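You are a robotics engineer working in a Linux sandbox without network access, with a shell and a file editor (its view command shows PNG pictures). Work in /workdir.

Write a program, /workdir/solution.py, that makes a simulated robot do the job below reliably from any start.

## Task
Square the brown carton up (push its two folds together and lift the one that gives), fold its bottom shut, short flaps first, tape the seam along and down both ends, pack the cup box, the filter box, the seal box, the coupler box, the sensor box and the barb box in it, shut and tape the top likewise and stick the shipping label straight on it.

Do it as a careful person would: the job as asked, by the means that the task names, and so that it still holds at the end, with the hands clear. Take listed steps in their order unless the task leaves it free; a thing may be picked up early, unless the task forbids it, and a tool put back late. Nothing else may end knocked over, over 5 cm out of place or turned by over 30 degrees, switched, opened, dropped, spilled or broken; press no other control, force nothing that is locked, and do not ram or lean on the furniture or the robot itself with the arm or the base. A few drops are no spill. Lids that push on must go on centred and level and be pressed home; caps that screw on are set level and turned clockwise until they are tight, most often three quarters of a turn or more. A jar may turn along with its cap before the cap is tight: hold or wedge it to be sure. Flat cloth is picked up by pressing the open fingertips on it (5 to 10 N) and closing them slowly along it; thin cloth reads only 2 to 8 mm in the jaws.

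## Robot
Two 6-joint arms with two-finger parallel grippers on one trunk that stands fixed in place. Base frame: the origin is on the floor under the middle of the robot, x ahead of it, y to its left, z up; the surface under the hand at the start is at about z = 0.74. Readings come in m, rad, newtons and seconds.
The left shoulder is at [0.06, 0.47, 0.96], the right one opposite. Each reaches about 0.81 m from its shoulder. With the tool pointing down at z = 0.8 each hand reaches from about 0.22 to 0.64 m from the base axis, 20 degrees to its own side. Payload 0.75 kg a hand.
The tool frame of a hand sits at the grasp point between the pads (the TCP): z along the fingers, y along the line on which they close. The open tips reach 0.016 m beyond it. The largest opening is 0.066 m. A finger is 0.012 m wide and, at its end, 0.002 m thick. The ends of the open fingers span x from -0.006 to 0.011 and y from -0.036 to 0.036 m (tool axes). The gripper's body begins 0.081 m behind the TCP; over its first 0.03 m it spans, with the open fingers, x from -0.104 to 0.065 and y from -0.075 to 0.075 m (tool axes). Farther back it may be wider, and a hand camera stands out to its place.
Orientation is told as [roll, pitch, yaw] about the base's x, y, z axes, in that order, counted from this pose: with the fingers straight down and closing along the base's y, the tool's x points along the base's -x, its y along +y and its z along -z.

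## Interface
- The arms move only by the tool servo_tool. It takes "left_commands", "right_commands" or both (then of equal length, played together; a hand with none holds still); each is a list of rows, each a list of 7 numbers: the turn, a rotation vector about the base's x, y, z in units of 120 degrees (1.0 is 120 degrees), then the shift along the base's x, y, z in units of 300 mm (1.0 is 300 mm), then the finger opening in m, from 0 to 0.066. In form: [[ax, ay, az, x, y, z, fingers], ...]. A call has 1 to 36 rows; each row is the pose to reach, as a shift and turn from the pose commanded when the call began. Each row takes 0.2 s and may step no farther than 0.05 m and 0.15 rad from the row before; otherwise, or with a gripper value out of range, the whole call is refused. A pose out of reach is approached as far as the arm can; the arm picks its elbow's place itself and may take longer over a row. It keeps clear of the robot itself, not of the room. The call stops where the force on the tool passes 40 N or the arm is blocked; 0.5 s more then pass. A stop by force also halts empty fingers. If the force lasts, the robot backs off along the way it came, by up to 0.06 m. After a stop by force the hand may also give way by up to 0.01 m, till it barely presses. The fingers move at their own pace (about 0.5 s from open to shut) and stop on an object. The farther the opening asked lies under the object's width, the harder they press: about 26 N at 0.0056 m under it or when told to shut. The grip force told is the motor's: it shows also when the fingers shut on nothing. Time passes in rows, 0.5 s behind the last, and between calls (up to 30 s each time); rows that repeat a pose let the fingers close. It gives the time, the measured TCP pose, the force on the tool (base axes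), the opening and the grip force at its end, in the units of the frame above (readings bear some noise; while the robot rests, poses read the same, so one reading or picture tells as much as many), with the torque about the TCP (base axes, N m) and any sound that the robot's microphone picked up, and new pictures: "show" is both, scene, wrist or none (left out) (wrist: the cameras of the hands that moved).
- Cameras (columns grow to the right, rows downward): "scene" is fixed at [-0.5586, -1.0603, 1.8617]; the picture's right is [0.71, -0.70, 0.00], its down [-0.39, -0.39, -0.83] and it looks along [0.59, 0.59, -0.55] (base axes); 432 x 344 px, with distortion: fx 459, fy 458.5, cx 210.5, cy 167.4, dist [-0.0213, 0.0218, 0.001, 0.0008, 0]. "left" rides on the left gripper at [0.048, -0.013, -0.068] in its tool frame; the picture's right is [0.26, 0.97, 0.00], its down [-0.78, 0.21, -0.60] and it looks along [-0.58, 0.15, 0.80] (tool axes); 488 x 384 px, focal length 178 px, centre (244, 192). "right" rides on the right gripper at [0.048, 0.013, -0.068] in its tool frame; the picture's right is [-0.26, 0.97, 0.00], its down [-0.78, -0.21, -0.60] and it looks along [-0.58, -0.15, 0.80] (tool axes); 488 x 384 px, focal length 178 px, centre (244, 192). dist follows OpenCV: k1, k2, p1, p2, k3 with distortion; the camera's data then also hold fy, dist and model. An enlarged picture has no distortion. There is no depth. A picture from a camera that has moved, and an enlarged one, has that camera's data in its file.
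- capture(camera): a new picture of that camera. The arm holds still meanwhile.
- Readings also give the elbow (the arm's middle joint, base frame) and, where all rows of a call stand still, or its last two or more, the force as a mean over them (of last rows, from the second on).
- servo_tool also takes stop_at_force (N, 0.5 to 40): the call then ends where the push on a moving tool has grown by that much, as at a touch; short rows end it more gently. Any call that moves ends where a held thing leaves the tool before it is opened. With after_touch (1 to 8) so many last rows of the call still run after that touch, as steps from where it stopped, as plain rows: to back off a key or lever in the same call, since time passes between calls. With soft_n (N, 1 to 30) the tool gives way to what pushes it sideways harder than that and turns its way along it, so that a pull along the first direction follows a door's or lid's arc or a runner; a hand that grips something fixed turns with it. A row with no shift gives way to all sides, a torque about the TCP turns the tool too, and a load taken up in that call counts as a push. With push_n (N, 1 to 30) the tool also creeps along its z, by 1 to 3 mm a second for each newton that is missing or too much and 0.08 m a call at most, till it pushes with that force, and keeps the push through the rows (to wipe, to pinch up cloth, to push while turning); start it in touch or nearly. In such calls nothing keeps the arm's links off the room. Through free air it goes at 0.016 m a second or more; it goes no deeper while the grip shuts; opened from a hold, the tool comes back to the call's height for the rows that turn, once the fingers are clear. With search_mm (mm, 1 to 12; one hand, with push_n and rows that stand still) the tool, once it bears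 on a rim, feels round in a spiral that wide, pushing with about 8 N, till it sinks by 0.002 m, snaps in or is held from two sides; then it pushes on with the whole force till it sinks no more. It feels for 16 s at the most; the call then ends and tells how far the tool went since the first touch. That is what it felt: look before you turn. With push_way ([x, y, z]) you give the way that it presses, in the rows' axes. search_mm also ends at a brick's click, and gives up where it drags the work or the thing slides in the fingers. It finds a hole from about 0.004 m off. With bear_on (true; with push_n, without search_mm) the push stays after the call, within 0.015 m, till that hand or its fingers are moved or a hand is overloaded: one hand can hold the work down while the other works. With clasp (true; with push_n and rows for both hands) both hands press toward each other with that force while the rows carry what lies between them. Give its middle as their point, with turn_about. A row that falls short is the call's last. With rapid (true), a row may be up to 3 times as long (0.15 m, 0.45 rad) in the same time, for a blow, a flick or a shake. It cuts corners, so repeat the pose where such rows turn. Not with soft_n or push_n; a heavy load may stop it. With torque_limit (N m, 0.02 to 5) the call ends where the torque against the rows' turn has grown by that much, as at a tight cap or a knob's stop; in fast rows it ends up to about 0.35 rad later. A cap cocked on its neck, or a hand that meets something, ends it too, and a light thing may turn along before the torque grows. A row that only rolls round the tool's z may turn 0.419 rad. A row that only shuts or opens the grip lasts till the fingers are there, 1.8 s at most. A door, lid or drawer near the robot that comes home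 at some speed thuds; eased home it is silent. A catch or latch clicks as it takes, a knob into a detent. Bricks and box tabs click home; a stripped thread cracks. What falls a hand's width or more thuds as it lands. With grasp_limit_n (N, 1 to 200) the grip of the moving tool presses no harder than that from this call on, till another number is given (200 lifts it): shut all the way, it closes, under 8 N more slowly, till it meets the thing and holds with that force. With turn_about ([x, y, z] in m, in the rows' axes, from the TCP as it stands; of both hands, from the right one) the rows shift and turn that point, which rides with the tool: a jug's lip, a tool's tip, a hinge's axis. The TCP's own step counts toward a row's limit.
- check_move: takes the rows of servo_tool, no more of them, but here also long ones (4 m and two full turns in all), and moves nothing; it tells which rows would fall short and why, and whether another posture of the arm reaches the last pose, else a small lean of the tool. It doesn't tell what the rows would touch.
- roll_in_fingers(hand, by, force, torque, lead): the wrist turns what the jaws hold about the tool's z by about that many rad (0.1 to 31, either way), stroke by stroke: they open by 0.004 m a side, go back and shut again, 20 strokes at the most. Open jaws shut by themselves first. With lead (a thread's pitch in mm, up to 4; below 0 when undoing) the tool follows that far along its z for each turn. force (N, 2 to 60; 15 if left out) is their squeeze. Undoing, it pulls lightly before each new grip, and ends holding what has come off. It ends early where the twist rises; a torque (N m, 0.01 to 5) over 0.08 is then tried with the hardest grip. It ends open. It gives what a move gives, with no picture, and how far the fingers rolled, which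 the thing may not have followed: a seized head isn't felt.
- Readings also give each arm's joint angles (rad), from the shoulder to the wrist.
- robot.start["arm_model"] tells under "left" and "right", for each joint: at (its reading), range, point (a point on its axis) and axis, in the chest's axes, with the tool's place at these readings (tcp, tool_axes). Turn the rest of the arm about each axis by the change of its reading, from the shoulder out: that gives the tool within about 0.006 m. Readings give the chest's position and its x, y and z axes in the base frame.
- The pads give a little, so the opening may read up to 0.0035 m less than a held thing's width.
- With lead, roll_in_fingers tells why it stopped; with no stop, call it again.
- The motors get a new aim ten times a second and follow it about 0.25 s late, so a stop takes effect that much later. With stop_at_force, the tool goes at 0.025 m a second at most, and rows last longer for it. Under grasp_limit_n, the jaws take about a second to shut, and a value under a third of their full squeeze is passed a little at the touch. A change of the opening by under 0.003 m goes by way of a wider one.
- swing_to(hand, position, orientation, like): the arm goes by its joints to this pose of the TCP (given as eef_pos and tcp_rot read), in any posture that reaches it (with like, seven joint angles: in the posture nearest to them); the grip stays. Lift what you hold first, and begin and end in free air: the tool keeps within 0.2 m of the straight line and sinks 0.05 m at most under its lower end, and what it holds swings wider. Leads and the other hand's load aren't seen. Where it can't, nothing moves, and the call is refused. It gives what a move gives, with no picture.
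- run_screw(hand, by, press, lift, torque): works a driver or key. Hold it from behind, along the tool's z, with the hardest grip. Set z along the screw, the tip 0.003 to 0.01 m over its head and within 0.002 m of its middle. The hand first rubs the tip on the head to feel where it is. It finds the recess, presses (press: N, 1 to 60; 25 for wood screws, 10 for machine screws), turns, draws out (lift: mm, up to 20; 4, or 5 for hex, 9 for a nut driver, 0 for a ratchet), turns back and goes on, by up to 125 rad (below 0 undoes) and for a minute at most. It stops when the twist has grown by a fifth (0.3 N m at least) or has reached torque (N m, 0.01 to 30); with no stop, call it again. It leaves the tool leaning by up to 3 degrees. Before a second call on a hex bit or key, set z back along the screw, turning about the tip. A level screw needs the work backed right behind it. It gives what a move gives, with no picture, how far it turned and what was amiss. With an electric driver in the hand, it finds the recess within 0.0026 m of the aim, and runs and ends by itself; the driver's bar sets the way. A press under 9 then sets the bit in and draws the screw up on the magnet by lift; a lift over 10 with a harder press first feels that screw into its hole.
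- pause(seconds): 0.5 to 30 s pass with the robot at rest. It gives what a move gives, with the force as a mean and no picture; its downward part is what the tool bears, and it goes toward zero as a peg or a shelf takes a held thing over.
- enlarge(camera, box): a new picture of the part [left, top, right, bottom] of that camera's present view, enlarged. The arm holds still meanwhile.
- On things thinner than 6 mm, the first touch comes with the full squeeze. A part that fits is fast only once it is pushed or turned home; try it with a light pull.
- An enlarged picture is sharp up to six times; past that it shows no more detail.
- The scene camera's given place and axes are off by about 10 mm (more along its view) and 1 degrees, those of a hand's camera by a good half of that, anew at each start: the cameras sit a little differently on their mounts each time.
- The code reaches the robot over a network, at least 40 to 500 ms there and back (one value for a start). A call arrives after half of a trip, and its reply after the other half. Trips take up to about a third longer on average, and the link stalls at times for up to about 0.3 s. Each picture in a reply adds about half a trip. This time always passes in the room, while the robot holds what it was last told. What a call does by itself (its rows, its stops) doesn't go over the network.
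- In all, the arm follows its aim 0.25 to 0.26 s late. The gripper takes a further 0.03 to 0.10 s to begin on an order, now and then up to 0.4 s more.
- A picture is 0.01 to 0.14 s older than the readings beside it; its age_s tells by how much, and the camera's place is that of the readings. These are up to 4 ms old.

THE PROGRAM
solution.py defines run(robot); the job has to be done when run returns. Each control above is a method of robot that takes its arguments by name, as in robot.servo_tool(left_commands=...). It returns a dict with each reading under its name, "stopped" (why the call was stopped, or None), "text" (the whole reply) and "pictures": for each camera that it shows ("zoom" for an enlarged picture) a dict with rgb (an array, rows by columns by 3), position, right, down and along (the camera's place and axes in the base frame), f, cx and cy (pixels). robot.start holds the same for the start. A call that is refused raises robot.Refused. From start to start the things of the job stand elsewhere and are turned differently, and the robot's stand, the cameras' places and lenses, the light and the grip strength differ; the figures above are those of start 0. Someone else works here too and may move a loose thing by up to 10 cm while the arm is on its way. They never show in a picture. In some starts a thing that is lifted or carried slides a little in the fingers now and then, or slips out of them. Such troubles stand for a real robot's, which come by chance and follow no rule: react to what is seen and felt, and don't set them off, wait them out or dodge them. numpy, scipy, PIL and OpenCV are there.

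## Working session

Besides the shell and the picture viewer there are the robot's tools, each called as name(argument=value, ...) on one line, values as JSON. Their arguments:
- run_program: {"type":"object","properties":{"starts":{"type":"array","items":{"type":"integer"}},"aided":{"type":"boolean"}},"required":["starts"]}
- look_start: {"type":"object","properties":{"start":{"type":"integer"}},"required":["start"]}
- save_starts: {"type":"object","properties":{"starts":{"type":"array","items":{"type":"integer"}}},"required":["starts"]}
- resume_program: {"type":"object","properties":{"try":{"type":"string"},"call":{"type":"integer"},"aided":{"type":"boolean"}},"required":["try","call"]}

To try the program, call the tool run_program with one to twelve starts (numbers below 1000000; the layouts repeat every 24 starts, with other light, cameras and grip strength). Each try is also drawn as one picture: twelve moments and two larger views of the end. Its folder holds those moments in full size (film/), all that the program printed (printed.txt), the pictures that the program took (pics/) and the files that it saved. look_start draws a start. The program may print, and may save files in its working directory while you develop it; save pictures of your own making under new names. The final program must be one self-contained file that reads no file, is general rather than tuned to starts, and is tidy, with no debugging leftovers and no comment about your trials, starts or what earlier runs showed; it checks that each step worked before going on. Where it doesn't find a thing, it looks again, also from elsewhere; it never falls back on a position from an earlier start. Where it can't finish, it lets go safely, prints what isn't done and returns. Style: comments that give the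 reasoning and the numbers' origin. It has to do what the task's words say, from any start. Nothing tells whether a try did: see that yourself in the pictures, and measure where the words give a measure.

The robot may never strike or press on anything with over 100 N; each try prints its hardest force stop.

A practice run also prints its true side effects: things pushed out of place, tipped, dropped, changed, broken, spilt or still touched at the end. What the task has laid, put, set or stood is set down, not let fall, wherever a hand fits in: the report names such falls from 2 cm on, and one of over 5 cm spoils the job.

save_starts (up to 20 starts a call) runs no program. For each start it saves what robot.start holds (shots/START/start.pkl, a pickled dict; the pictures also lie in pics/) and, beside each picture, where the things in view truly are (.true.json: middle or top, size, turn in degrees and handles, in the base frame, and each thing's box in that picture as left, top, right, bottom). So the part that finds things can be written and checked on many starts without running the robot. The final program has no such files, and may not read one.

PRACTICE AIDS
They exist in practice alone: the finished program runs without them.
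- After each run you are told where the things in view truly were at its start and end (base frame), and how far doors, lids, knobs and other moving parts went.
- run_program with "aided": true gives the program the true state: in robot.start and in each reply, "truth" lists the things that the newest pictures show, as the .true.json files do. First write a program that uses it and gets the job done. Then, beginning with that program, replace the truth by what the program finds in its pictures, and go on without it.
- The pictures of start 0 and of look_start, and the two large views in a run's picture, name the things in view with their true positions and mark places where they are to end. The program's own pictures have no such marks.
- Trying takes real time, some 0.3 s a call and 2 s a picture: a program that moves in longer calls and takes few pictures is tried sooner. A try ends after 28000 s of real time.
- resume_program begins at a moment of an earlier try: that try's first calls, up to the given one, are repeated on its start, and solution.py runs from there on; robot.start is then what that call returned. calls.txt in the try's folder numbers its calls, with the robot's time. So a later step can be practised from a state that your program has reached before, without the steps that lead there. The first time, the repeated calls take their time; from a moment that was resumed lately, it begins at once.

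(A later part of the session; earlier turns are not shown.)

```bash
cd /workdir && cat src/20_calib.py src/30_vision.py src/40_things.py
```

```text
# ---------------------------------------------------------------- cameras

# Corners of a finger, in tool axes from its tip's inner face, with a small margin.
FINGER = np.array([[-.008, -.002, .002], [.012, -.002, .002], [-.008, .005, .002], [.012, .005, .002],
                   [-.024, -.002, -.1], [.02, -.002, -.08], [-.024, .055, -.1], [.02, .05, -.075]])

# Postures that spread every joint over its range while the poster and the table stay in sight.
# They suit both arms, which mirror each other, and keep each hand high on its own side.
CALIBRATION = np.array([
    [.8, .2, 1.1, 0, 1.8, .8], [-.3, .3, 2, 1.5, 1.2, .4], [.7, .4, 1.4, 2.7, -.4, -1.4],
    [.6, .4, 1.7, 2.8, .3, .2], [.7, .6, .9, 2.5, -1.4, 1], [1, -.1, 2.1, 1.7, -.4, 1.2],
    [.6, .4, 1.8, -.4, -.3, 2.5], [-.3, .2, 2, -1.8, -1.1, 1.7], [.4, .4, 1.5, -2, -.9, 1.4],
    [.7, 0, 2, -.5, .2, 1.5], [1.1, -.1, 2.2, -1.7, 1, .3], [.9, .2, 2.1, -1.7, .9, -.8],
    [.2, .3, 1.6, -2, -.9, -2.4], [1.1, 0, 1.7, 2.5, -1.1, -2.7], [.3, -.1, 1.6, -.1, 1.4, .3]])
# What is to be expected of the six joint offsets (rad) and the camera's shift (m) and turn (rad).
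DOUBT = np.array([.035, .012, .012, .045, .045, .045] + [.004] * 3 + [.005] * 3)


class View:
    """A picture from a hand's camera."""

    def __init__(self, arm, picture):
        self.arm, self.reading, self.rgb = arm, arm.reading, picture['rgb']
        self.f, self.centre = picture['f'], np.array([picture['cx'], picture['cy']]) - 0.5
        p, R = arm.chain(self.reading)[:2]
        self.seat = R.T @ (picture['position'] - p)
        self.seat_axes = R.T @ np.column_stack([picture[way] for way in ('right', 'down', 'along')])
        self.locate()
        p, R = arm.now()[:2]
        self.clear = np.ones(self.rgb.shape[:2], np.uint8)  # where the fingers hide nothing
        for side in (1, -1):
            corners = self.project(p + (FINGER + [0, arm.gap / 2, 0]) * [1, side, 1] @ R.T)
            cv2.fillConvexPoly(self.clear, cv2.convexHull(corners.astype(np.int32)), 0)

    def locate(self):
        arm = self.arm
        p, R = arm.chain(self.reading + arm.offset)[:2]
        self.origin = p + R @ (self.seat + arm.mount[:3])
        self.axes = R @ Rotation.from_rotvec(arm.mount[3:]).as_matrix() @ self.seat_axes

    def project(self, points):
        seen = (points - self.origin) @ self.axes
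        return self.centre + self.f * seen[..., :2] / np.maximum(seen[..., 2:], 0.004)


def features(view):
    """Rays (in camera axes) to the distinct spots of a picture, and their RootSIFT descriptors."""
    grey = cv2.cvtColor(view.rgb, cv2.COLOR_RGB2GRAY)
    grey = cv2.convertScaleAbs(grey, alpha=220 / np.percentile(grey, 98))
    spots, looks = cv2.SIFT_create(800, contrastThreshold=0.025).detectAndCompute(
        grey, cv2.erode(view.clear, np.ones((15, 15))))
    if len(spots) < 2:
        return np.tile(UP, (2, 1)), np.zeros((2, 128))
    # SIFT doubles the picture, which shifts its spots by a quarter of a pixel.
    across = (np.array([spot.pt for spot in spots]) - 0.25 - view.centre) / view.f
    return unit(np.c_[across, np.ones(len(spots))]), np.sqrt(looks / looks.sum(1, keepdims=True))


def calibrate(arms, views):
    """Sets the joint offsets and camera mounts so that all rays to one and the same spot meet.

    The shoulders' known places and the links' lengths give the frame and the scale.
    Returns the largest doubt (rad) that is left in a joint offset.
    """
    found = [features(view) for view in views]
    matches = []
    for i, (rays, looks) in enumerate(found):
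        for j, (other_rays, other_looks) in enumerate(found[:i]):
            distance = 1 - looks @ other_looks.T
            best = distance.argmin(1)
            nearest, second = np.partition(distance, 1, axis=1)[:, :2].T
            good = (nearest < 0.6 * second) & (distance.argmin(0)[best] == np.arange(len(best)))
            matches += [(i, j, rays[k], other_rays[best[k]]) for k in np.flatnonzero(good)]
    if len(matches) < 200:
        return np.inf
    i, j, rays, other_rays = map(np.array, zip(*matches))

    def misses(x):
        for arm, values in zip(arms, x.reshape(2, 12) * DOUBT):
            arm.offset, arm.mount = values[:6], values[6:]
        for view in views:
            view.locate()
        origins, turns = np.array([v.origin for v in views]), np.array([v.axes for v in views])
        a, b = np.einsum('nij,nj->ni', turns[i], rays), np.einsum('nij,nj->ni', turns[j], other_rays)
        base = origins[i] - origins[j]
        across_a, across_b = np.cross(base, a), np.cross(base, b)
        return views[0].f * (across_a * b).sum(1) / np.sqrt((across_a ** 2 + across_b ** 2).sum(1))

    x = np.zeros(24)
    for tolerance in np.geomspace(12, 0.5, 16):  # in pixels; false matches drop out as it narrows
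        miss = misses(x)
        slope = np.column_stack([misses(x + nudge) - miss for nudge in 1e-3 * np.eye(24)]) / 1e-3
        step = np.zeros(24)
        for _ in range(4):
            weight = 1 / (tolerance * (1 + ((miss + slope @ step) / tolerance) ** 2)) ** 2
            normal = slope.T * weight @ slope + np.eye(24)
            step = -np.linalg.solve(normal, slope.T * weight @ miss + x)
        x += step
    misses(x)
    return (np.sqrt(np.diag(np.linalg.inv(normal))).reshape(2, 12) * DOUBT)[:, :5].max()


# ---------------------------------------------------------------- finding things

# Hue (degrees in the plane of red less green and green less blue), and the saturations between
# which a pixel goes from not having the colour to having it.
HUES = {'card': (49, .02, .085), 'tape': (47, .13, .19), 'red': (3, .08, .2), 'yellow': (77, .1, .2),
        'green': (170, .09, .15), 'blue': (249, .15, .22)}
BOXES = {'cup': 'green', 'filter': 'white', 'seal': 'black', 'coupler': 'blue', 'sensor': 'red',
         'barb': 'yellow'}


def grey_of(views):
    """The typical colour of what is bright and pale, mostly the table."""
    pixels = np.concatenate([view.rgb[view.clear > 0][::17] for view in views]).astype(float)
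    return np.median(pixels[(pixels.min(1) > 0.7 * pixels.max(1)) & (pixels.max(1) > 80)], axis=0)


def evidence(view, colour):
    """For each pixel: how far it has the colour, times its say; and its say."""
    rgb = view.rgb
    if colour in BOXES.values():  # lettering is no hole in a thing: wipe it out
        rgb = cv2.morphologyEx(rgb, cv2.MORPH_CLOSE if colour in ('white', 'yellow') else cv2.MORPH_OPEN,
                               np.ones((3, 3)))
    r, g, b = cv2.split(((rgb + 1.0) / view.arm.grey).astype(np.float32))
    light = (r + g + b) / 3
    chroma = (r - g + 1j * (g - b)) / (3 * light + 0.03)
    say = view.clear
    if colour == 'black':
        has = ramp(light, [.28, .48], [1, 0]) * ramp(abs(chroma), [.05, .11], [1, 0])
    elif colour == 'white':
        has = ramp(light, [.7, 1.5], [0, 1]) * ramp(abs(chroma), [.04, .09], [1, 0])
    else:
        hue, faint, full = HUES[colour]
        chroma = chroma * np.exp(-1j * np.radians(hue))
        has = ramp(chroma.real, [faint, full], [0, 1]) * ramp(abs(np.angle(chroma, deg=True)), [16, 28], [1, 0])
        has = has * ramp(light, [.12, .2], [0, 1])
        say = say * np.maximum(has, ramp(light, [.3, .6], [.05, 1]))  # dark grey may be an arm in front
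    return np.dstack([has * say, say]).astype(np.float32)


def contrast(faces, views, maps):
    """How much more of a colour lies within the outline of these faces than in a rim round it."""
    sums = np.zeros((2, 2))
    for view, layers in zip(views, maps):
        outlines = [view.project(face) for face in faces]
        corners = np.concatenate(outlines)
        low = np.maximum(corners.min(0) - 6, 0).astype(int)
        high = np.clip(corners.max(0) + 7, low, layers.shape[1::-1]).astype(int)
        part = layers[low[1]:high[1], low[0]:high[0]]
        if part.size:
            inside = np.zeros(part.shape[:2], np.uint8)
            for outline in outlines:
                cv2.fillConvexPoly(inside, ((outline - low) * 16).astype(np.int32), 1, cv2.LINE_8, 4)
            rim = cv2.dilate(inside, np.ones((9, 9), np.uint8)) - inside
            for total, mask in zip(sums, (inside, rim)):
                total += np.array(cv2.mean(part, mask)[:2]) * cv2.countNonZero(mask)
    # The constants count against a place of which hardly anything is seen.
    return sums[0, 0] / (sums[0, 1] + 60) - (sums[1, 0] + 20) / (sums[1, 1] + 20)


def find(views, colour, shape, guess, pitch, span=0):
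    """Fits the outline of shape(*values) to a colour. Returns the values and their contrast.

    The best few points of a grid of this pitch, which reaches span either way, are refined.
    """
    maps = [evidence(view, colour) for view in views]
    guess, pitch = np.array(guess, float), np.array(pitch, float)

    def misfit(x):
        return -contrast(shape(*(guess + x * pitch)), views, maps)

    def refine(x, size):
        simplex = np.vstack([x, x + size * np.eye(len(x))])
        return minimize(misfit, x, method='Nelder-Mead',
                        options={'initial_simplex': simplex, 'xatol': abs(size) / 20, 'fatol': 1}).x

    counts = np.round(span / pitch).astype(int)
    grid = np.array(list(itertools.product(*(range(-n, n + 1) for n in counts))), float)
    best = min((refine(x, 0.7) for x in sorted(grid, key=misfit)[:4]), key=misfit)
    best = refine(refine(best, -0.5), 0.2)
    return guess + best * pitch, -misfit(best)


def table_edge(views):
    """The table's near edge as (x at y = 0, slope): the line with the darker floor all along it."""
    y = np.linspace(-0.5, 0.6, 56)

    def step(line):
        points = np.c_[line[0] + line[1] * y, y, np.full_like(y, TABLE)]
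        ratios = []
        for view in views:
            u, v = view.project(np.array([points - 0.008 * EX, points + 0.008 * EX])).round().astype(int).T
            seen = ((u >= 0) & (u < view.clear.shape[1]) & (v >= 0) & (v < view.clear.shape[0])).all(1)
            u, v = u[seen], v[seen]
            light = view.rgb[v, u].sum(2)[view.clear[v, u].all(1)] + 60.0
            ratios += list(np.clip(light[:, 1] / light[:, 0] - 1, -0.3, 0.3))
        return sum(ratios) / (len(ratios) + 20)

    return max(itertools.product(np.arange(0.17, 0.48, 0.005), np.arange(-0.2, 0.21, 0.02)), key=step)


def prism(outline, low, high):
    """The faces of an upright prism."""
    top, bottom = (np.c_[outline, np.full(len(outline), z)] for z in (high, low))
    return [top] + [np.array([top[i - 1], top[i], bottom[i], bottom[i - 1]]) for i in range(len(top))]


def oblong(length, width):
    return np.array([[1, 1], [-1, 1], [-1, -1], [1, -1]]) * [length / 2, width / 2]


def placed(faces, x, y, yaw):
    R = yawed(yaw)
    return [face @ R.T + [x, y, 0] for face in faces]


# ---------------------------------------------------------------- the things of the job

# The carton: half its length and width between the walls' middles, half the card's thickness,
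# and a flap's length. The short flaps hinge a little below the rim, to lie under the long ones.
HALF_LENGTH, HALF_WIDTH, SKIN, FLAP, SHORT_DROP = 0.1115, 0.0815, 0.002, 0.08, 0.0055
END = HALF_LENGTH + SKIN
UPRIGHT = TABLE + 0.096          # height of the rim when it stands on its shut bottom
UPSIDE_DOWN = UPRIGHT + 0.0805   # and when it stands on its open top flaps

BOX = np.array([0.056, 0.04, 0.035])
BOARD = TABLE + 0.008
LABEL_LENGTH, LABEL_WIDTH, FEEDER = 0.114, 0.076, TABLE + 0.075

# The tape gun, from the middle of its roller: x toward the nose, y toward the blade's side,
# z up as it lies. It is held by the front of its handle, near its centre of gravity.
ROLLER, GUN_LEVEL, GUN_WEIGHT = 0.012, TABLE + 0.029, 3.45
GUN_GRIP, GUN_MIDDLE, GUN_ROLL = np.array([[-.183, .034, -.01], [-.125, .045, 0], [-.107, .058, 0]])
GUN_IN_HAND = np.diag([1.0, -1.0, -1.0])
RING = np.c_[cos(np.arange(0, 360, 20)), sin(np.arange(0, 360, 20))]
GUN_RED = (prism(oblong(0.13, 0.021) + [-0.2325, 0.034], -0.013, 0.013)
           + prism(0.037 * RING + GUN_ROLL[:2], 0, 0.0235)[:1])
GUN_HULL = np.array([[x, y, z] for x, y in ((.012, -.012), (.012, .03), (-.107, .115), (-.3, .034))
                     for z in (-.029, .029)])


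class Stand:
    """Where the carton stands.

    s runs along the seam toward the left arm, n across it away from the robot, z up from the rim.
    A flap's angle is 0 when it stands straight up and 90 when it is shut.
    """

    def __init__(self, x, y, azimuth, rim):
        self.spot, self.rim = np.array([x, y, azimuth]), rim
        self.s = yawed(azimuth)[:, 0]
        self.n = np.cross(self.s, UP)

    def way(self, s, n, z=0.0):
        return s * self.s + n * self.n + z * UP

    def at(self, s, n, z=0.0):
        return np.r_[self.spot[:2], self.rim] + self.way(s, n, z)

    def local(self, point):
        return (point - self.at(0, 0)) @ np.column_stack([self.s, self.n, UP])

    def toward(self, spot, t):
        return Stand(*(self.spot + t * (spot - self.spot)), self.rim)

    def leaning(self, to_s, to_n, x):
        """Tool axes that point down with the wrist leaning by these angles along s and n."""
        return axes(-self.way(sin(to_s) / cos(to_s), sin(to_n) / cos(to_n), 1), x)

    def on_short(self, end, angle, out, off=0.0, n=0.0):
        """A point this far out from the crease of a short flap, and off its outer side."""
        return self.at(end * (HALF_LENGTH - out * sin(angle) + off * cos(angle)), n,
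                       out * cos(angle) + off * sin(angle) - SHORT_DROP)

    def on_long(self, side, angle, out, off=0.0, s=0.0):
        return self.at(s, side * (HALF_WIDTH - out * sin(angle) + off * cos(angle)),
                       out * cos(angle) + off * sin(angle))

    def faces(self, short, long):
        faces = placed(prism(oblong(2 * END, 2 * (HALF_WIDTH + SKIN)), TABLE, self.rim), *self.spot)
        corners = ((0, 1), (0, -1), (FLAP, -1), (FLAP, 1))
        for k in (1, -1):
            faces.append(np.array([self.on_short(k, short, out, 0, i * (HALF_WIDTH - SKIN)) for out, i in corners]))
            faces.append(np.array([self.on_long(k, long, out, 0, i * HALF_LENGTH) for out, i in corners]))
        return faces


def sleeve(x, y, azimuth, shear):
    """The carton lying on its front wall, whose middle is given; the end walls rise by shear."""
    lying = Stand(x, y, azimuth, TABLE + SKIN)
    rise = 2 * HALF_WIDTH * lying.way(-cos(shear), 0, sin(shear)) + 2 * SKIN * UP
    folds = [lying.at(END, 0), lying.at(END, 0) + rise, lying.at(-END, 0) + rise, lying.at(-END, 0)]
    half = (UPSIDE_DOWN + FLAP - TABLE) / 2 * lying.n
    return [np.array([a + half, a - half, b - half, b + half]) for a, b in zip(folds, folds[1:] + folds)]


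def small_box(x, y, yaw, size=BOX, foot=BOARD):
    return placed(prism(oblong(*size[:2]), foot, foot + size[2]), x, y, yaw)


def lying_gun(x, y, yaw):
    """The gun's red parts; x and y are those of the place where it is gripped."""
    return placed([face + [-GUN_GRIP[0], -GUN_GRIP[1], GUN_LEVEL] for face in GUN_RED], x, y, yaw)


def flat_label(x, y, yaw, height=FEEDER):
    return placed(prism(oblong(LABEL_LENGTH, LABEL_WIDTH), 0, height)[:1], x, y, yaw)
```

```bash
cd /workdir && sed -n 1,330p src/50_job.py
```

```text
# ---------------------------------------------------------------- the job

# Where the fingertips go to look at a thing: back toward the robot, out to the arm's own side,
# and up, as shares of the distance. The later ones serve when the thing is not found.
VANTAGES = np.array([[-.25, .7, .75], [-.15, .35, 1.05], [.1, .9, .85]])
ABOVE = np.array([[-.3, 0, 1], [-.5, .3, 1.7], [-.1, -.2, 1.6]])
PARKED = Posture(np.array([.1, -.45, 1.9, 0, 1.5, .1]), WIDE)
CREASE = 2.7  # N at the fingertips that fold a flap


def one_finger(point, R, gap, side, push=ZERO):
    """The pose that puts the fingertip which lies toward side on the point."""
    return Pose(point - R[:, 1] * np.sign(R[:, 1] @ side) * (gap / 2 + 0.001), R, gap, push)


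class Job(Rig):
    """The steps of the job. Each begins by looking, so that it can be run again after a mishap."""

    def __init__(self, robot):
        super().__init__(robot)
        self.edge = self.gun = self.gun_home = self.label = self.carton = None
        self.shear, self.flaps = 2.0, np.zeros(2)
        self.boxes = {}
        self.ceiling = FEEDER  # top of the highest thing that the hands have to pass over

    def both(self, pose_of, values):
        return {arm: [pose_of(arm.side, value) for value in values] for arm in self.arms}

    def reach(self, paths):
        self.approach(paths, self.ceiling + 0.025)

    def park(self, arms):
        self.travel({arm: PARKED for arm in arms}, self.ceiling + 0.025)

    # ------------------------------------------------------------ looking

    def view(self, arms, target, vantage):
        goals = {}
        for arm in arms:
            away = vantage * [1, arm.side, 1]
            R = axes(-away, -EX) @ spin(1, 0.1)  # keeps the thing off the picture's upper edge
            goals[arm] = Posture(arm.solve(Pose(target + away, R, WIDE)), WIDE)
            goals[arm] = goals[arm]._replace(q=arm.raised(goals[arm].q, self.ceiling + 0.025))
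        self.travel(goals, self.ceiling + 0.025)
        return self.look(arms)

    def seek(self, name, arms, target, vantages, colour, shape, guess, pitch, span, enough=0.6):
        """Finds a thing near where it was last, or else farther off and from more places."""
        views = []
        for vantage in vantages:
            views = views[-2:] + self.view(arms, target, vantage)
            for reach in (0, np.array(span)):
                values, quality = find(views, colour, shape, guess, pitch, reach)
                if quality > enough:
                    return values
        raise Mishap('the %s is not to be seen as it should be' % name)

    def see_sleeve(self):
        middle = self.carton.at(-HALF_WIDTH * cos(self.shear), 0, HALF_WIDTH * sin(self.shear))
        *spot, self.shear = self.seek(
            'carton', self.arms, middle, 0.33 * VANTAGES, 'card', sleeve, [*self.carton.spot, self.shear],
            [.03, .03, 10, 25], [.12, .15, 20, 75], 0.75)
        self.carton = Stand(*spot, TABLE)

    def see_carton(self, shut=False):
        rim = self.carton.rim
        if shut:
            shape, flaps = lambda *spot: Stand(*spot, rim).faces(90, 90), []
        else:
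            shape, flaps = lambda *v: Stand(*v[:3], rim).faces(*v[3:]), self.flaps
        count = 3 + len(flaps)
        values = self.seek('carton', self.arms, self.carton.at(0, 0, -0.03), 0.32 * VANTAGES, 'card', shape,
                           [*self.carton.spot, *flaps], [.025, .025, 10, 15, 15][:count],
                           [.125, .125, 40, 0, 0][:count], 0.75)
        self.carton, self.flaps = Stand(*values[:3], rim), values[3:]

    def see_gun(self):
        self.gun = self.seek('tape gun', [self.right], np.r_[self.gun[:2], GUN_LEVEL], 0.24 * ABOVE, 'red',
                             lying_gun, self.gun, [.02, .02, 12], [.14, .14, 48])

    def see_label(self):
        self.label = self.seek('label', [self.right], np.r_[self.label[:2], FEEDER], 0.15 * ABOVE, 'white',
                               flat_label, self.label, [.02, .02, 15], [.12, .12, 30], 0.45)

    def see_box(self, name):
        self.boxes[name] = self.seek(
            name + ' box', [self.left], np.r_[self.boxes[name][:2], BOARD], 0.19 * ABOVE, BOXES[name],
            small_box, self.boxes[name], [.015, .015, 30], [.12, .12, 60], 0.4)

    def survey(self):
        """Calibrates the arms and finds everything on the table."""
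        for arm in self.arms:
            self.anchor(arm)
        views = []
        for q in CALIBRATION:
            self.travel({arm: Posture(q + arm.offset, WIDE) for arm in self.arms}, 0.9)
            views += self.look(self.arms)
        doubt = calibrate(self.arms, views)
        for arm in self.arms:
            arm.adopt(Posture(CALIBRATION[-1] + arm.offset, WIDE))
            arm.grey = grey_of([view for view in views if view.arm is arm])
        if doubt > 0.003:
            raise Mishap('the cameras saw too little to calibrate the arms')
        self.chart(views[:2] + views[-2:])

    def chart(self, views):
        """Searches the whole of the table that the arms reach, in views from high above."""
        left, right = views[::2], views[1::2]
        self.edge = table_edge(views[:2])
        spot, _ = find(views, 'card', lambda *v: sleeve(*v, 2), [.45, .1, 90], [.05, .05, 15], [.15, .25, 30])
        self.carton = Stand(*spot, TABLE)
        self.gun, _ = find(right, 'red', lying_gun, [.45, -.3, 0], [.025, .025, 20], [.175, .225, 20])
        self.label, _ = find(right, 'white', flat_label, [.48, -.47, 0], [.025, .025, 20], [.175, .2, 20])
        for name, colour in BOXES.items():
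            spot, _ = find(left, colour, small_box, [.5, .4, 0], [.02, .02, 45], [.26, .28, 0])
            self.boxes[name], _ = find(left, colour, small_box, spot, [.01, .01, 30], [0, 0, 90])

    # ------------------------------------------------------------ choosing places

    def inside_edge(self, margin):
        return self.edge[0] + 0.03 * self.edge[1] + margin

    def room(self, points):
        """How far these points keep from the gun and from the board under the boxes, in plan."""
        gun = np.array([GUN_ROLL, ZERO, GUN_GRIP, [-.235, .034, 0], [-.29, .034, 0]]) - GUN_GRIP
        discs = [(c, r) for c, r in zip(placed([gun], *self.gun)[0], [.057, .02, 0, 0, 0])]
        discs += [(spot, 0.06) for spot in self.boxes.values()]
        return min(norm(np.array(points)[:, :2] - c[:2], axis=1).min() - r for c, r in discs)

    def squaring_spot(self):
        """A place for the flat carton with room for a hand at each fold, and near the robot."""
        def merit(spot):
            flat, far = Stand(*spot, TABLE), -END - 2 * HALF_WIDTH
            points = [flat.at(s, n) for s in (END, far) for n in np.linspace(-.13, .13, 7)]
            points += [flat.at(s, n) for s in (END + .025, far - .055) for n in (-.03, .03)]
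            feeder = norm(flat.at(far - 0.08, 0)[:2] - self.label[:2]) - 0.11  # from the right camera
            return (min(self.room(points), feeder, 0.02) - 0.1 * abs(spot[0] - 0.4)
                    - 0.05 * abs(spot[1] - 0.12) - 0.0005 * abs(spot[2] - 90))

        nearest = max(0.36, self.inside_edge(0.09))
        return np.array(max(itertools.product(nearest + np.arange(0, .07, .02), np.arange(-.04, .25, .01),
                                              (82, 90, 98)), key=merit))

    def taping_spot(self):
        """The seam has to lie square to the right arm for the gun to reach down both ends."""
        x = max(0.39, self.inside_edge(0.11))
        shoulder = self.right.shoulder
        y = max(shoulder[1] + np.sqrt(0.575 ** 2 - (x - shoulder[0]) ** 2), self.gun[1] + 0.245)
        return np.array([x, y, 90 + heading([x, y] - shoulder[:2])])

    def packing_spot(self):
        """As near to the left arm as leaves its hand room between the spread flaps and the boxes."""
        x = max(0.37, self.inside_edge(0.065))
        y = min(spot[1] - 0.155 - np.sqrt(max(0, 0.11 ** 2 - max(0, spot[0] - x - HALF_WIDTH) ** 2))
                for spot in self.boxes.values())
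        shoulder = self.left.shoulder
        return np.array([x, np.clip(y, shoulder[1] - np.sqrt(0.6 ** 2 - (x - shoulder[0]) ** 2), 0.1), 90])

    # ------------------------------------------------------------ squaring up

    def slide_flat(self, spot):
        """Slides the flat carton along the table under two fingertips."""
        def pressing(side, t, height=0.0, force=6):
            flat = self.carton.toward(spot, t)
            point = flat.at(0.06, 0, 0.008) if side > 0 else flat.at(-0.09, 0, 0.012)
            return Pose(point + height * UP, flat.leaning(25 * side, -15, -flat.n), 0, -force * UP)

        self.reach(self.both(lambda side, t: pressing(side, t, 0.05, 0), (0, 1)))
        self.move(self.both(lambda side, v: pressing(side, 0, *v), ((0, 0), (0, 6))), 0.012)
        self.move(self.both(pressing, np.linspace(0, 1, 5)), 0.008, rest=2)
        self.move(self.both(lambda side, v: pressing(side, 1, *v), ((0, 0), (0.06, 0))), 0.015)

    def square_up(self):
        self.see_sleeve()
        spot = self.squaring_spot()
        for _ in range(2):
            if self.shear < 10 and (abs(self.carton.spot - spot) > [.015, .01, 4]).any():
                self.slide_flat(spot)
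                self.carton = Stand(*spot, TABLE)
                self.see_sleeve()
        for height in (0.0065, 0.005, 0.008, 0.0035):
            if self.shear < 12:
                self.crack_open(height)
                self.see_sleeve()
        if 12 <= self.shear < 72:
            self.open_sleeve(np.clip(self.carton.spot[1] - spot[1] + 0.12, 0, 0.12))
            self.see_sleeve()
        if not 72 <= self.shear < 108:
            raise Mishap('the carton is not square')

    def crack_open(self, height):
        """Pushes the two folds together and lifts the right one, till the creases take a set.

        The flat carton lies only 3 mm off its dead point, so it gives only if the fingertips'
        corners meet each fold between its two layers. The right corners are set at this height.
        """
        flat = self.carton

        def hand(side, angle=2.0, squeeze=0.0, down=0.0, out=-0.004, up=0.0):
            lean = ramp(angle, [10, 60], [16, 32])
            left = flat.at(0.11, 0, 0.012 * sin(lean))
            right = flat.at(-0.11 - 0.16 * cos(angle), 0, 0.16 * (sin(angle) - sin(2)) + height)
            R = flat.leaning(side * lean, 0, side * flat.s)
            return Pose((left if side > 0 else right) + 0.006 * R[:, 0] + flat.way(side * out, 0, up), R, 0.04,
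                        side * squeeze * unit(right - left) - down * (side > 0) * UP)

        def arc(*angles):
            self.move(self.both(lambda side, angle: hand(side, angle, ramp(angle, [15, 40], [8, 4]), 4), angles),
                      0.005, rest=2)
            return norm(self.left.now().p - self.right.now().p)

        self.reach(self.both(lambda side, up: hand(side, out=0.014, up=up), (0.07, 0)))
        self.move(self.both(lambda side, up: hand(side, out=0.014, up=up), (0.004,)), 0.012)
        self.feel_table()
        self.move(self.both(lambda side, v: hand(side, out=v[0], up=v[1] * (side > 0)),
                            ((0.014, 0.005), (0.003, 0.001), (-0.004, 0))), 0.003)
        self.move(self.both(lambda side, down: hand(side, down=down), (4,)), rest=1)
        # By 25 degrees the folds have come 9 mm closer, unless the carton merely tilts or has slipped.
        if 0.004 < arc(2) - arc(10, 18, 25) < 0.018:
            self.ceiling, self.shear = TABLE + 0.1, 26.0
            arc(35, 45, 55, 60, 50, 40, 30)
        else:
            self.move(self.both(hand, (25, 15, 6)), 0.006)
        self.move({arm: [shifted(arm.pose, flat.way(arm.side * out, 0, up), push=ZERO)
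                         for out, up in ((0, 0), (0.015, 0.003), (0.025, 0.06))] for arm in self.arms}, 0.008)

    def open_sleeve(self, slide):
        """Takes the right fold on along its arc, well past square: the card springs back by half.

        The left fingers stand against their fold as a stop, and slide the carton toward the right
        arm. The right ones straddle theirs, so that it cannot slip up past them.
        """
        flat, first, fork = self.carton, self.shear, 0.04

        def hand(side, angle, share=1.0):
            left = flat.at(0.11 - slide * ramp(angle, [first + 10, 90], [0, 1]), 0)
            right = left + flat.way(-0.22 - 0.16 * cos(angle), 0, 0.16 * sin(angle))
            push = share * side * 3.5 * unit(right - left)
            if side > 0:
                R = flat.leaning(ramp(angle, [30, 100], [20, 52]), 0, -flat.n)
                return Pose(left + flat.way(0.003, 0, ramp(angle, [30, 90], [.003, .008])), R, 0.002, push)
            lean = ramp(angle, [20, 70, 135], [30, 45, 25])
            R, slope = flat.leaning(-lean, 0, -flat.n), max(angle, 90 - lean)
            inset = fork * (cos(lean) + sin(lean) * cos(slope) / sin(slope)) - 2 * SKIN
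            return one_finger(right + flat.way(inset, 0, 3 * SKIN), R, fork, flat.s,
                              push if angle < 115 else push * UP)

        def beside(side, out, up):
            return shifted(hand(side, first, 0), flat.way(side * out, 0, up))

        arcs = self.both(hand, np.linspace(first, 112, 10))
        self.reach({arm: [beside(arm.side, 0.015, 0.07)] + arcs[arm] for arm in self.arms})
        self.move(self.both(lambda side, out: beside(side, out, out / 5), (0.015, 0)), 0.008)
        self.ceiling = TABLE + 2 * (HALF_WIDTH + SKIN)
        self.move(arcs, 0.008)
        self.move({self.left: [shifted(self.left.pose, flat.way(*by), push=ZERO)
                               for by in ((.04, 0, .03), (.25, 0, .15))], self.right: hand(-1, 116)}, 0.02)
        self.move({self.right: [hand(-1, angle) for angle in (125, 132, 138)]}, 0.006, rest=5)
        back = [shifted(hand(-1, angle, 0), flat.way(0, 0, ramp(angle, [90, 135], [.025, 0])))
                for angle in range(135, 80, -10)]
        self.move({self.right: back + [shifted(back[-1], flat.way(-0.03, 0, 0.04))]}, 0.008)
        self.carton, self.shear = Stand(*flat.at(-slide, 0)[:2], flat.spot[2], TABLE), 84.0

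    def feel_table(self):
        """Presses the fingertips on the table: the cameras leave an arm's height a few mm off."""
        self.move({arm: shifted(arm.pose, (TABLE - arm.pose.p[2]) * UP, push=-4 * UP) for arm in self.arms},
                  0.004, rest=2)
        for arm in self.arms:
            p, R = arm.now()[:2]
            lowest = p[2] - 0.006 * abs(R[2, 0]) - arm.gap / 2 * abs(R[2, 1])
            arm.shoulder[2] += np.clip(TABLE - lowest, -0.006, 0.006)
            arm.adopt(arm.posture)

    # ------------------------------------------------------------ carrying the carton

    def carry(self, hold, shares, force):
        """Clasps the end walls, lifts the carton a little, and takes it through hold(side, share)."""
        def clasp(side, share, lift=0.0, out=0.0, squeeze=force):
            pose, s = hold(side, share)
            return shifted(pose, lift * UP + side * out * s, push=-side * squeeze * s)

        way = self.both(lambda side, share: clasp(side, share, 0.012), shares)
        self.reach({arm: [clasp(arm.side, 0, 0.07, 0.03, 0)] + way[arm] for arm in self.arms})
        self.move(self.both(lambda side, out: clasp(side, 0, 0, out, 0), (0.018,)), 0.02)
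        self.move(self.both(lambda side, squeeze: clasp(side, 0, 0, 0, squeeze), (0, force)), 0.005, rest=2)
        if norm(self.left.now().p - self.right.now().p) < 2 * END - 0.012:
            raise Mishap('the carton is not between the hands')
        self.move(way, 0.009)
        self.move(self.both(lambda side, v: clasp(side, 1, 0, *v), ((0, force), (0.003, 0))), 0.004, rest=2)
        self.move(self.both(lambda side, v: clasp(side, 1, *v, 0), ((0.005, 0.025), (0.07, 0.04))), 0.012)

    def stand_up(self):
        """Rolls the lying carton away from the robot onto its top flaps."""
        self.see_sleeve()
        lying, slant = self.carton, cos(self.shear) / sin(self.shear)
        start = Stand(*lying.at(-HALF_WIDTH * slant, 0)[:2], lying.spot[2], TABLE)
        spot = np.array([max(0.39, self.inside_edge(0.11)), max(0.0, self.gun[1] + 0.31), 90])

        def hold(side, share):
            now, roll = start.toward(spot, share), 90 * share
            M = turned(now.s, roll)
            middle = now.at(0, 0, 0.083 * cos(roll) + 0.128 * sin(roll))
            R = M @ now.leaning(side * (70 + 19.9 * share), 0, -UP)
            return Pose(middle + M @ now.way(side * END - 0.035 * slant, -0.005, 0.035), R, 0.055), now.s

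        self.carry(hold, np.linspace(0, 1, 7), 5)
        self.carton, self.ceiling = Stand(*spot, UPSIDE_DOWN), UPSIDE_DOWN + FLAP

    def pinch(self, stand, end, angle, gap):
        """The fingers astride a short flap, from above and leaning a little toward the robot."""
        along = stand.way(-end * sin(angle), 0, cos(angle))
        return Pose(stand.on_short(end, angle, 0.05), axes(sin(15) * stand.n - cos(15) * along, -stand.n), gap)

    def pinch_short_flaps(self, paths):
        self.reach({arm: [backed(path[0], 0.06, gap=0.05)] + path for arm, path in paths.items()})
        self.move({arm: path[0]._replace(gap=0.05) for arm, path in paths.items()}, 0.02)
        self.move({arm: path[0] for arm, path in paths.items()}, rest=3)

    def release_flaps(self):
        self.grip(self.arms, 0.04)
        self.move({arm: backed(arm.pose, 0.06) for arm in self.arms}, 0.02)

    def bring_to_gun(self):
        """Lifts the open carton by its short flaps to the taping place."""
        self.see_carton()
        start, spot, short = self.carton, self.taping_spot(), self.flaps[0]
        if (abs(start.spot - spot) < [.02, .02, 6]).all():
            return

        def hold(side, v):
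```

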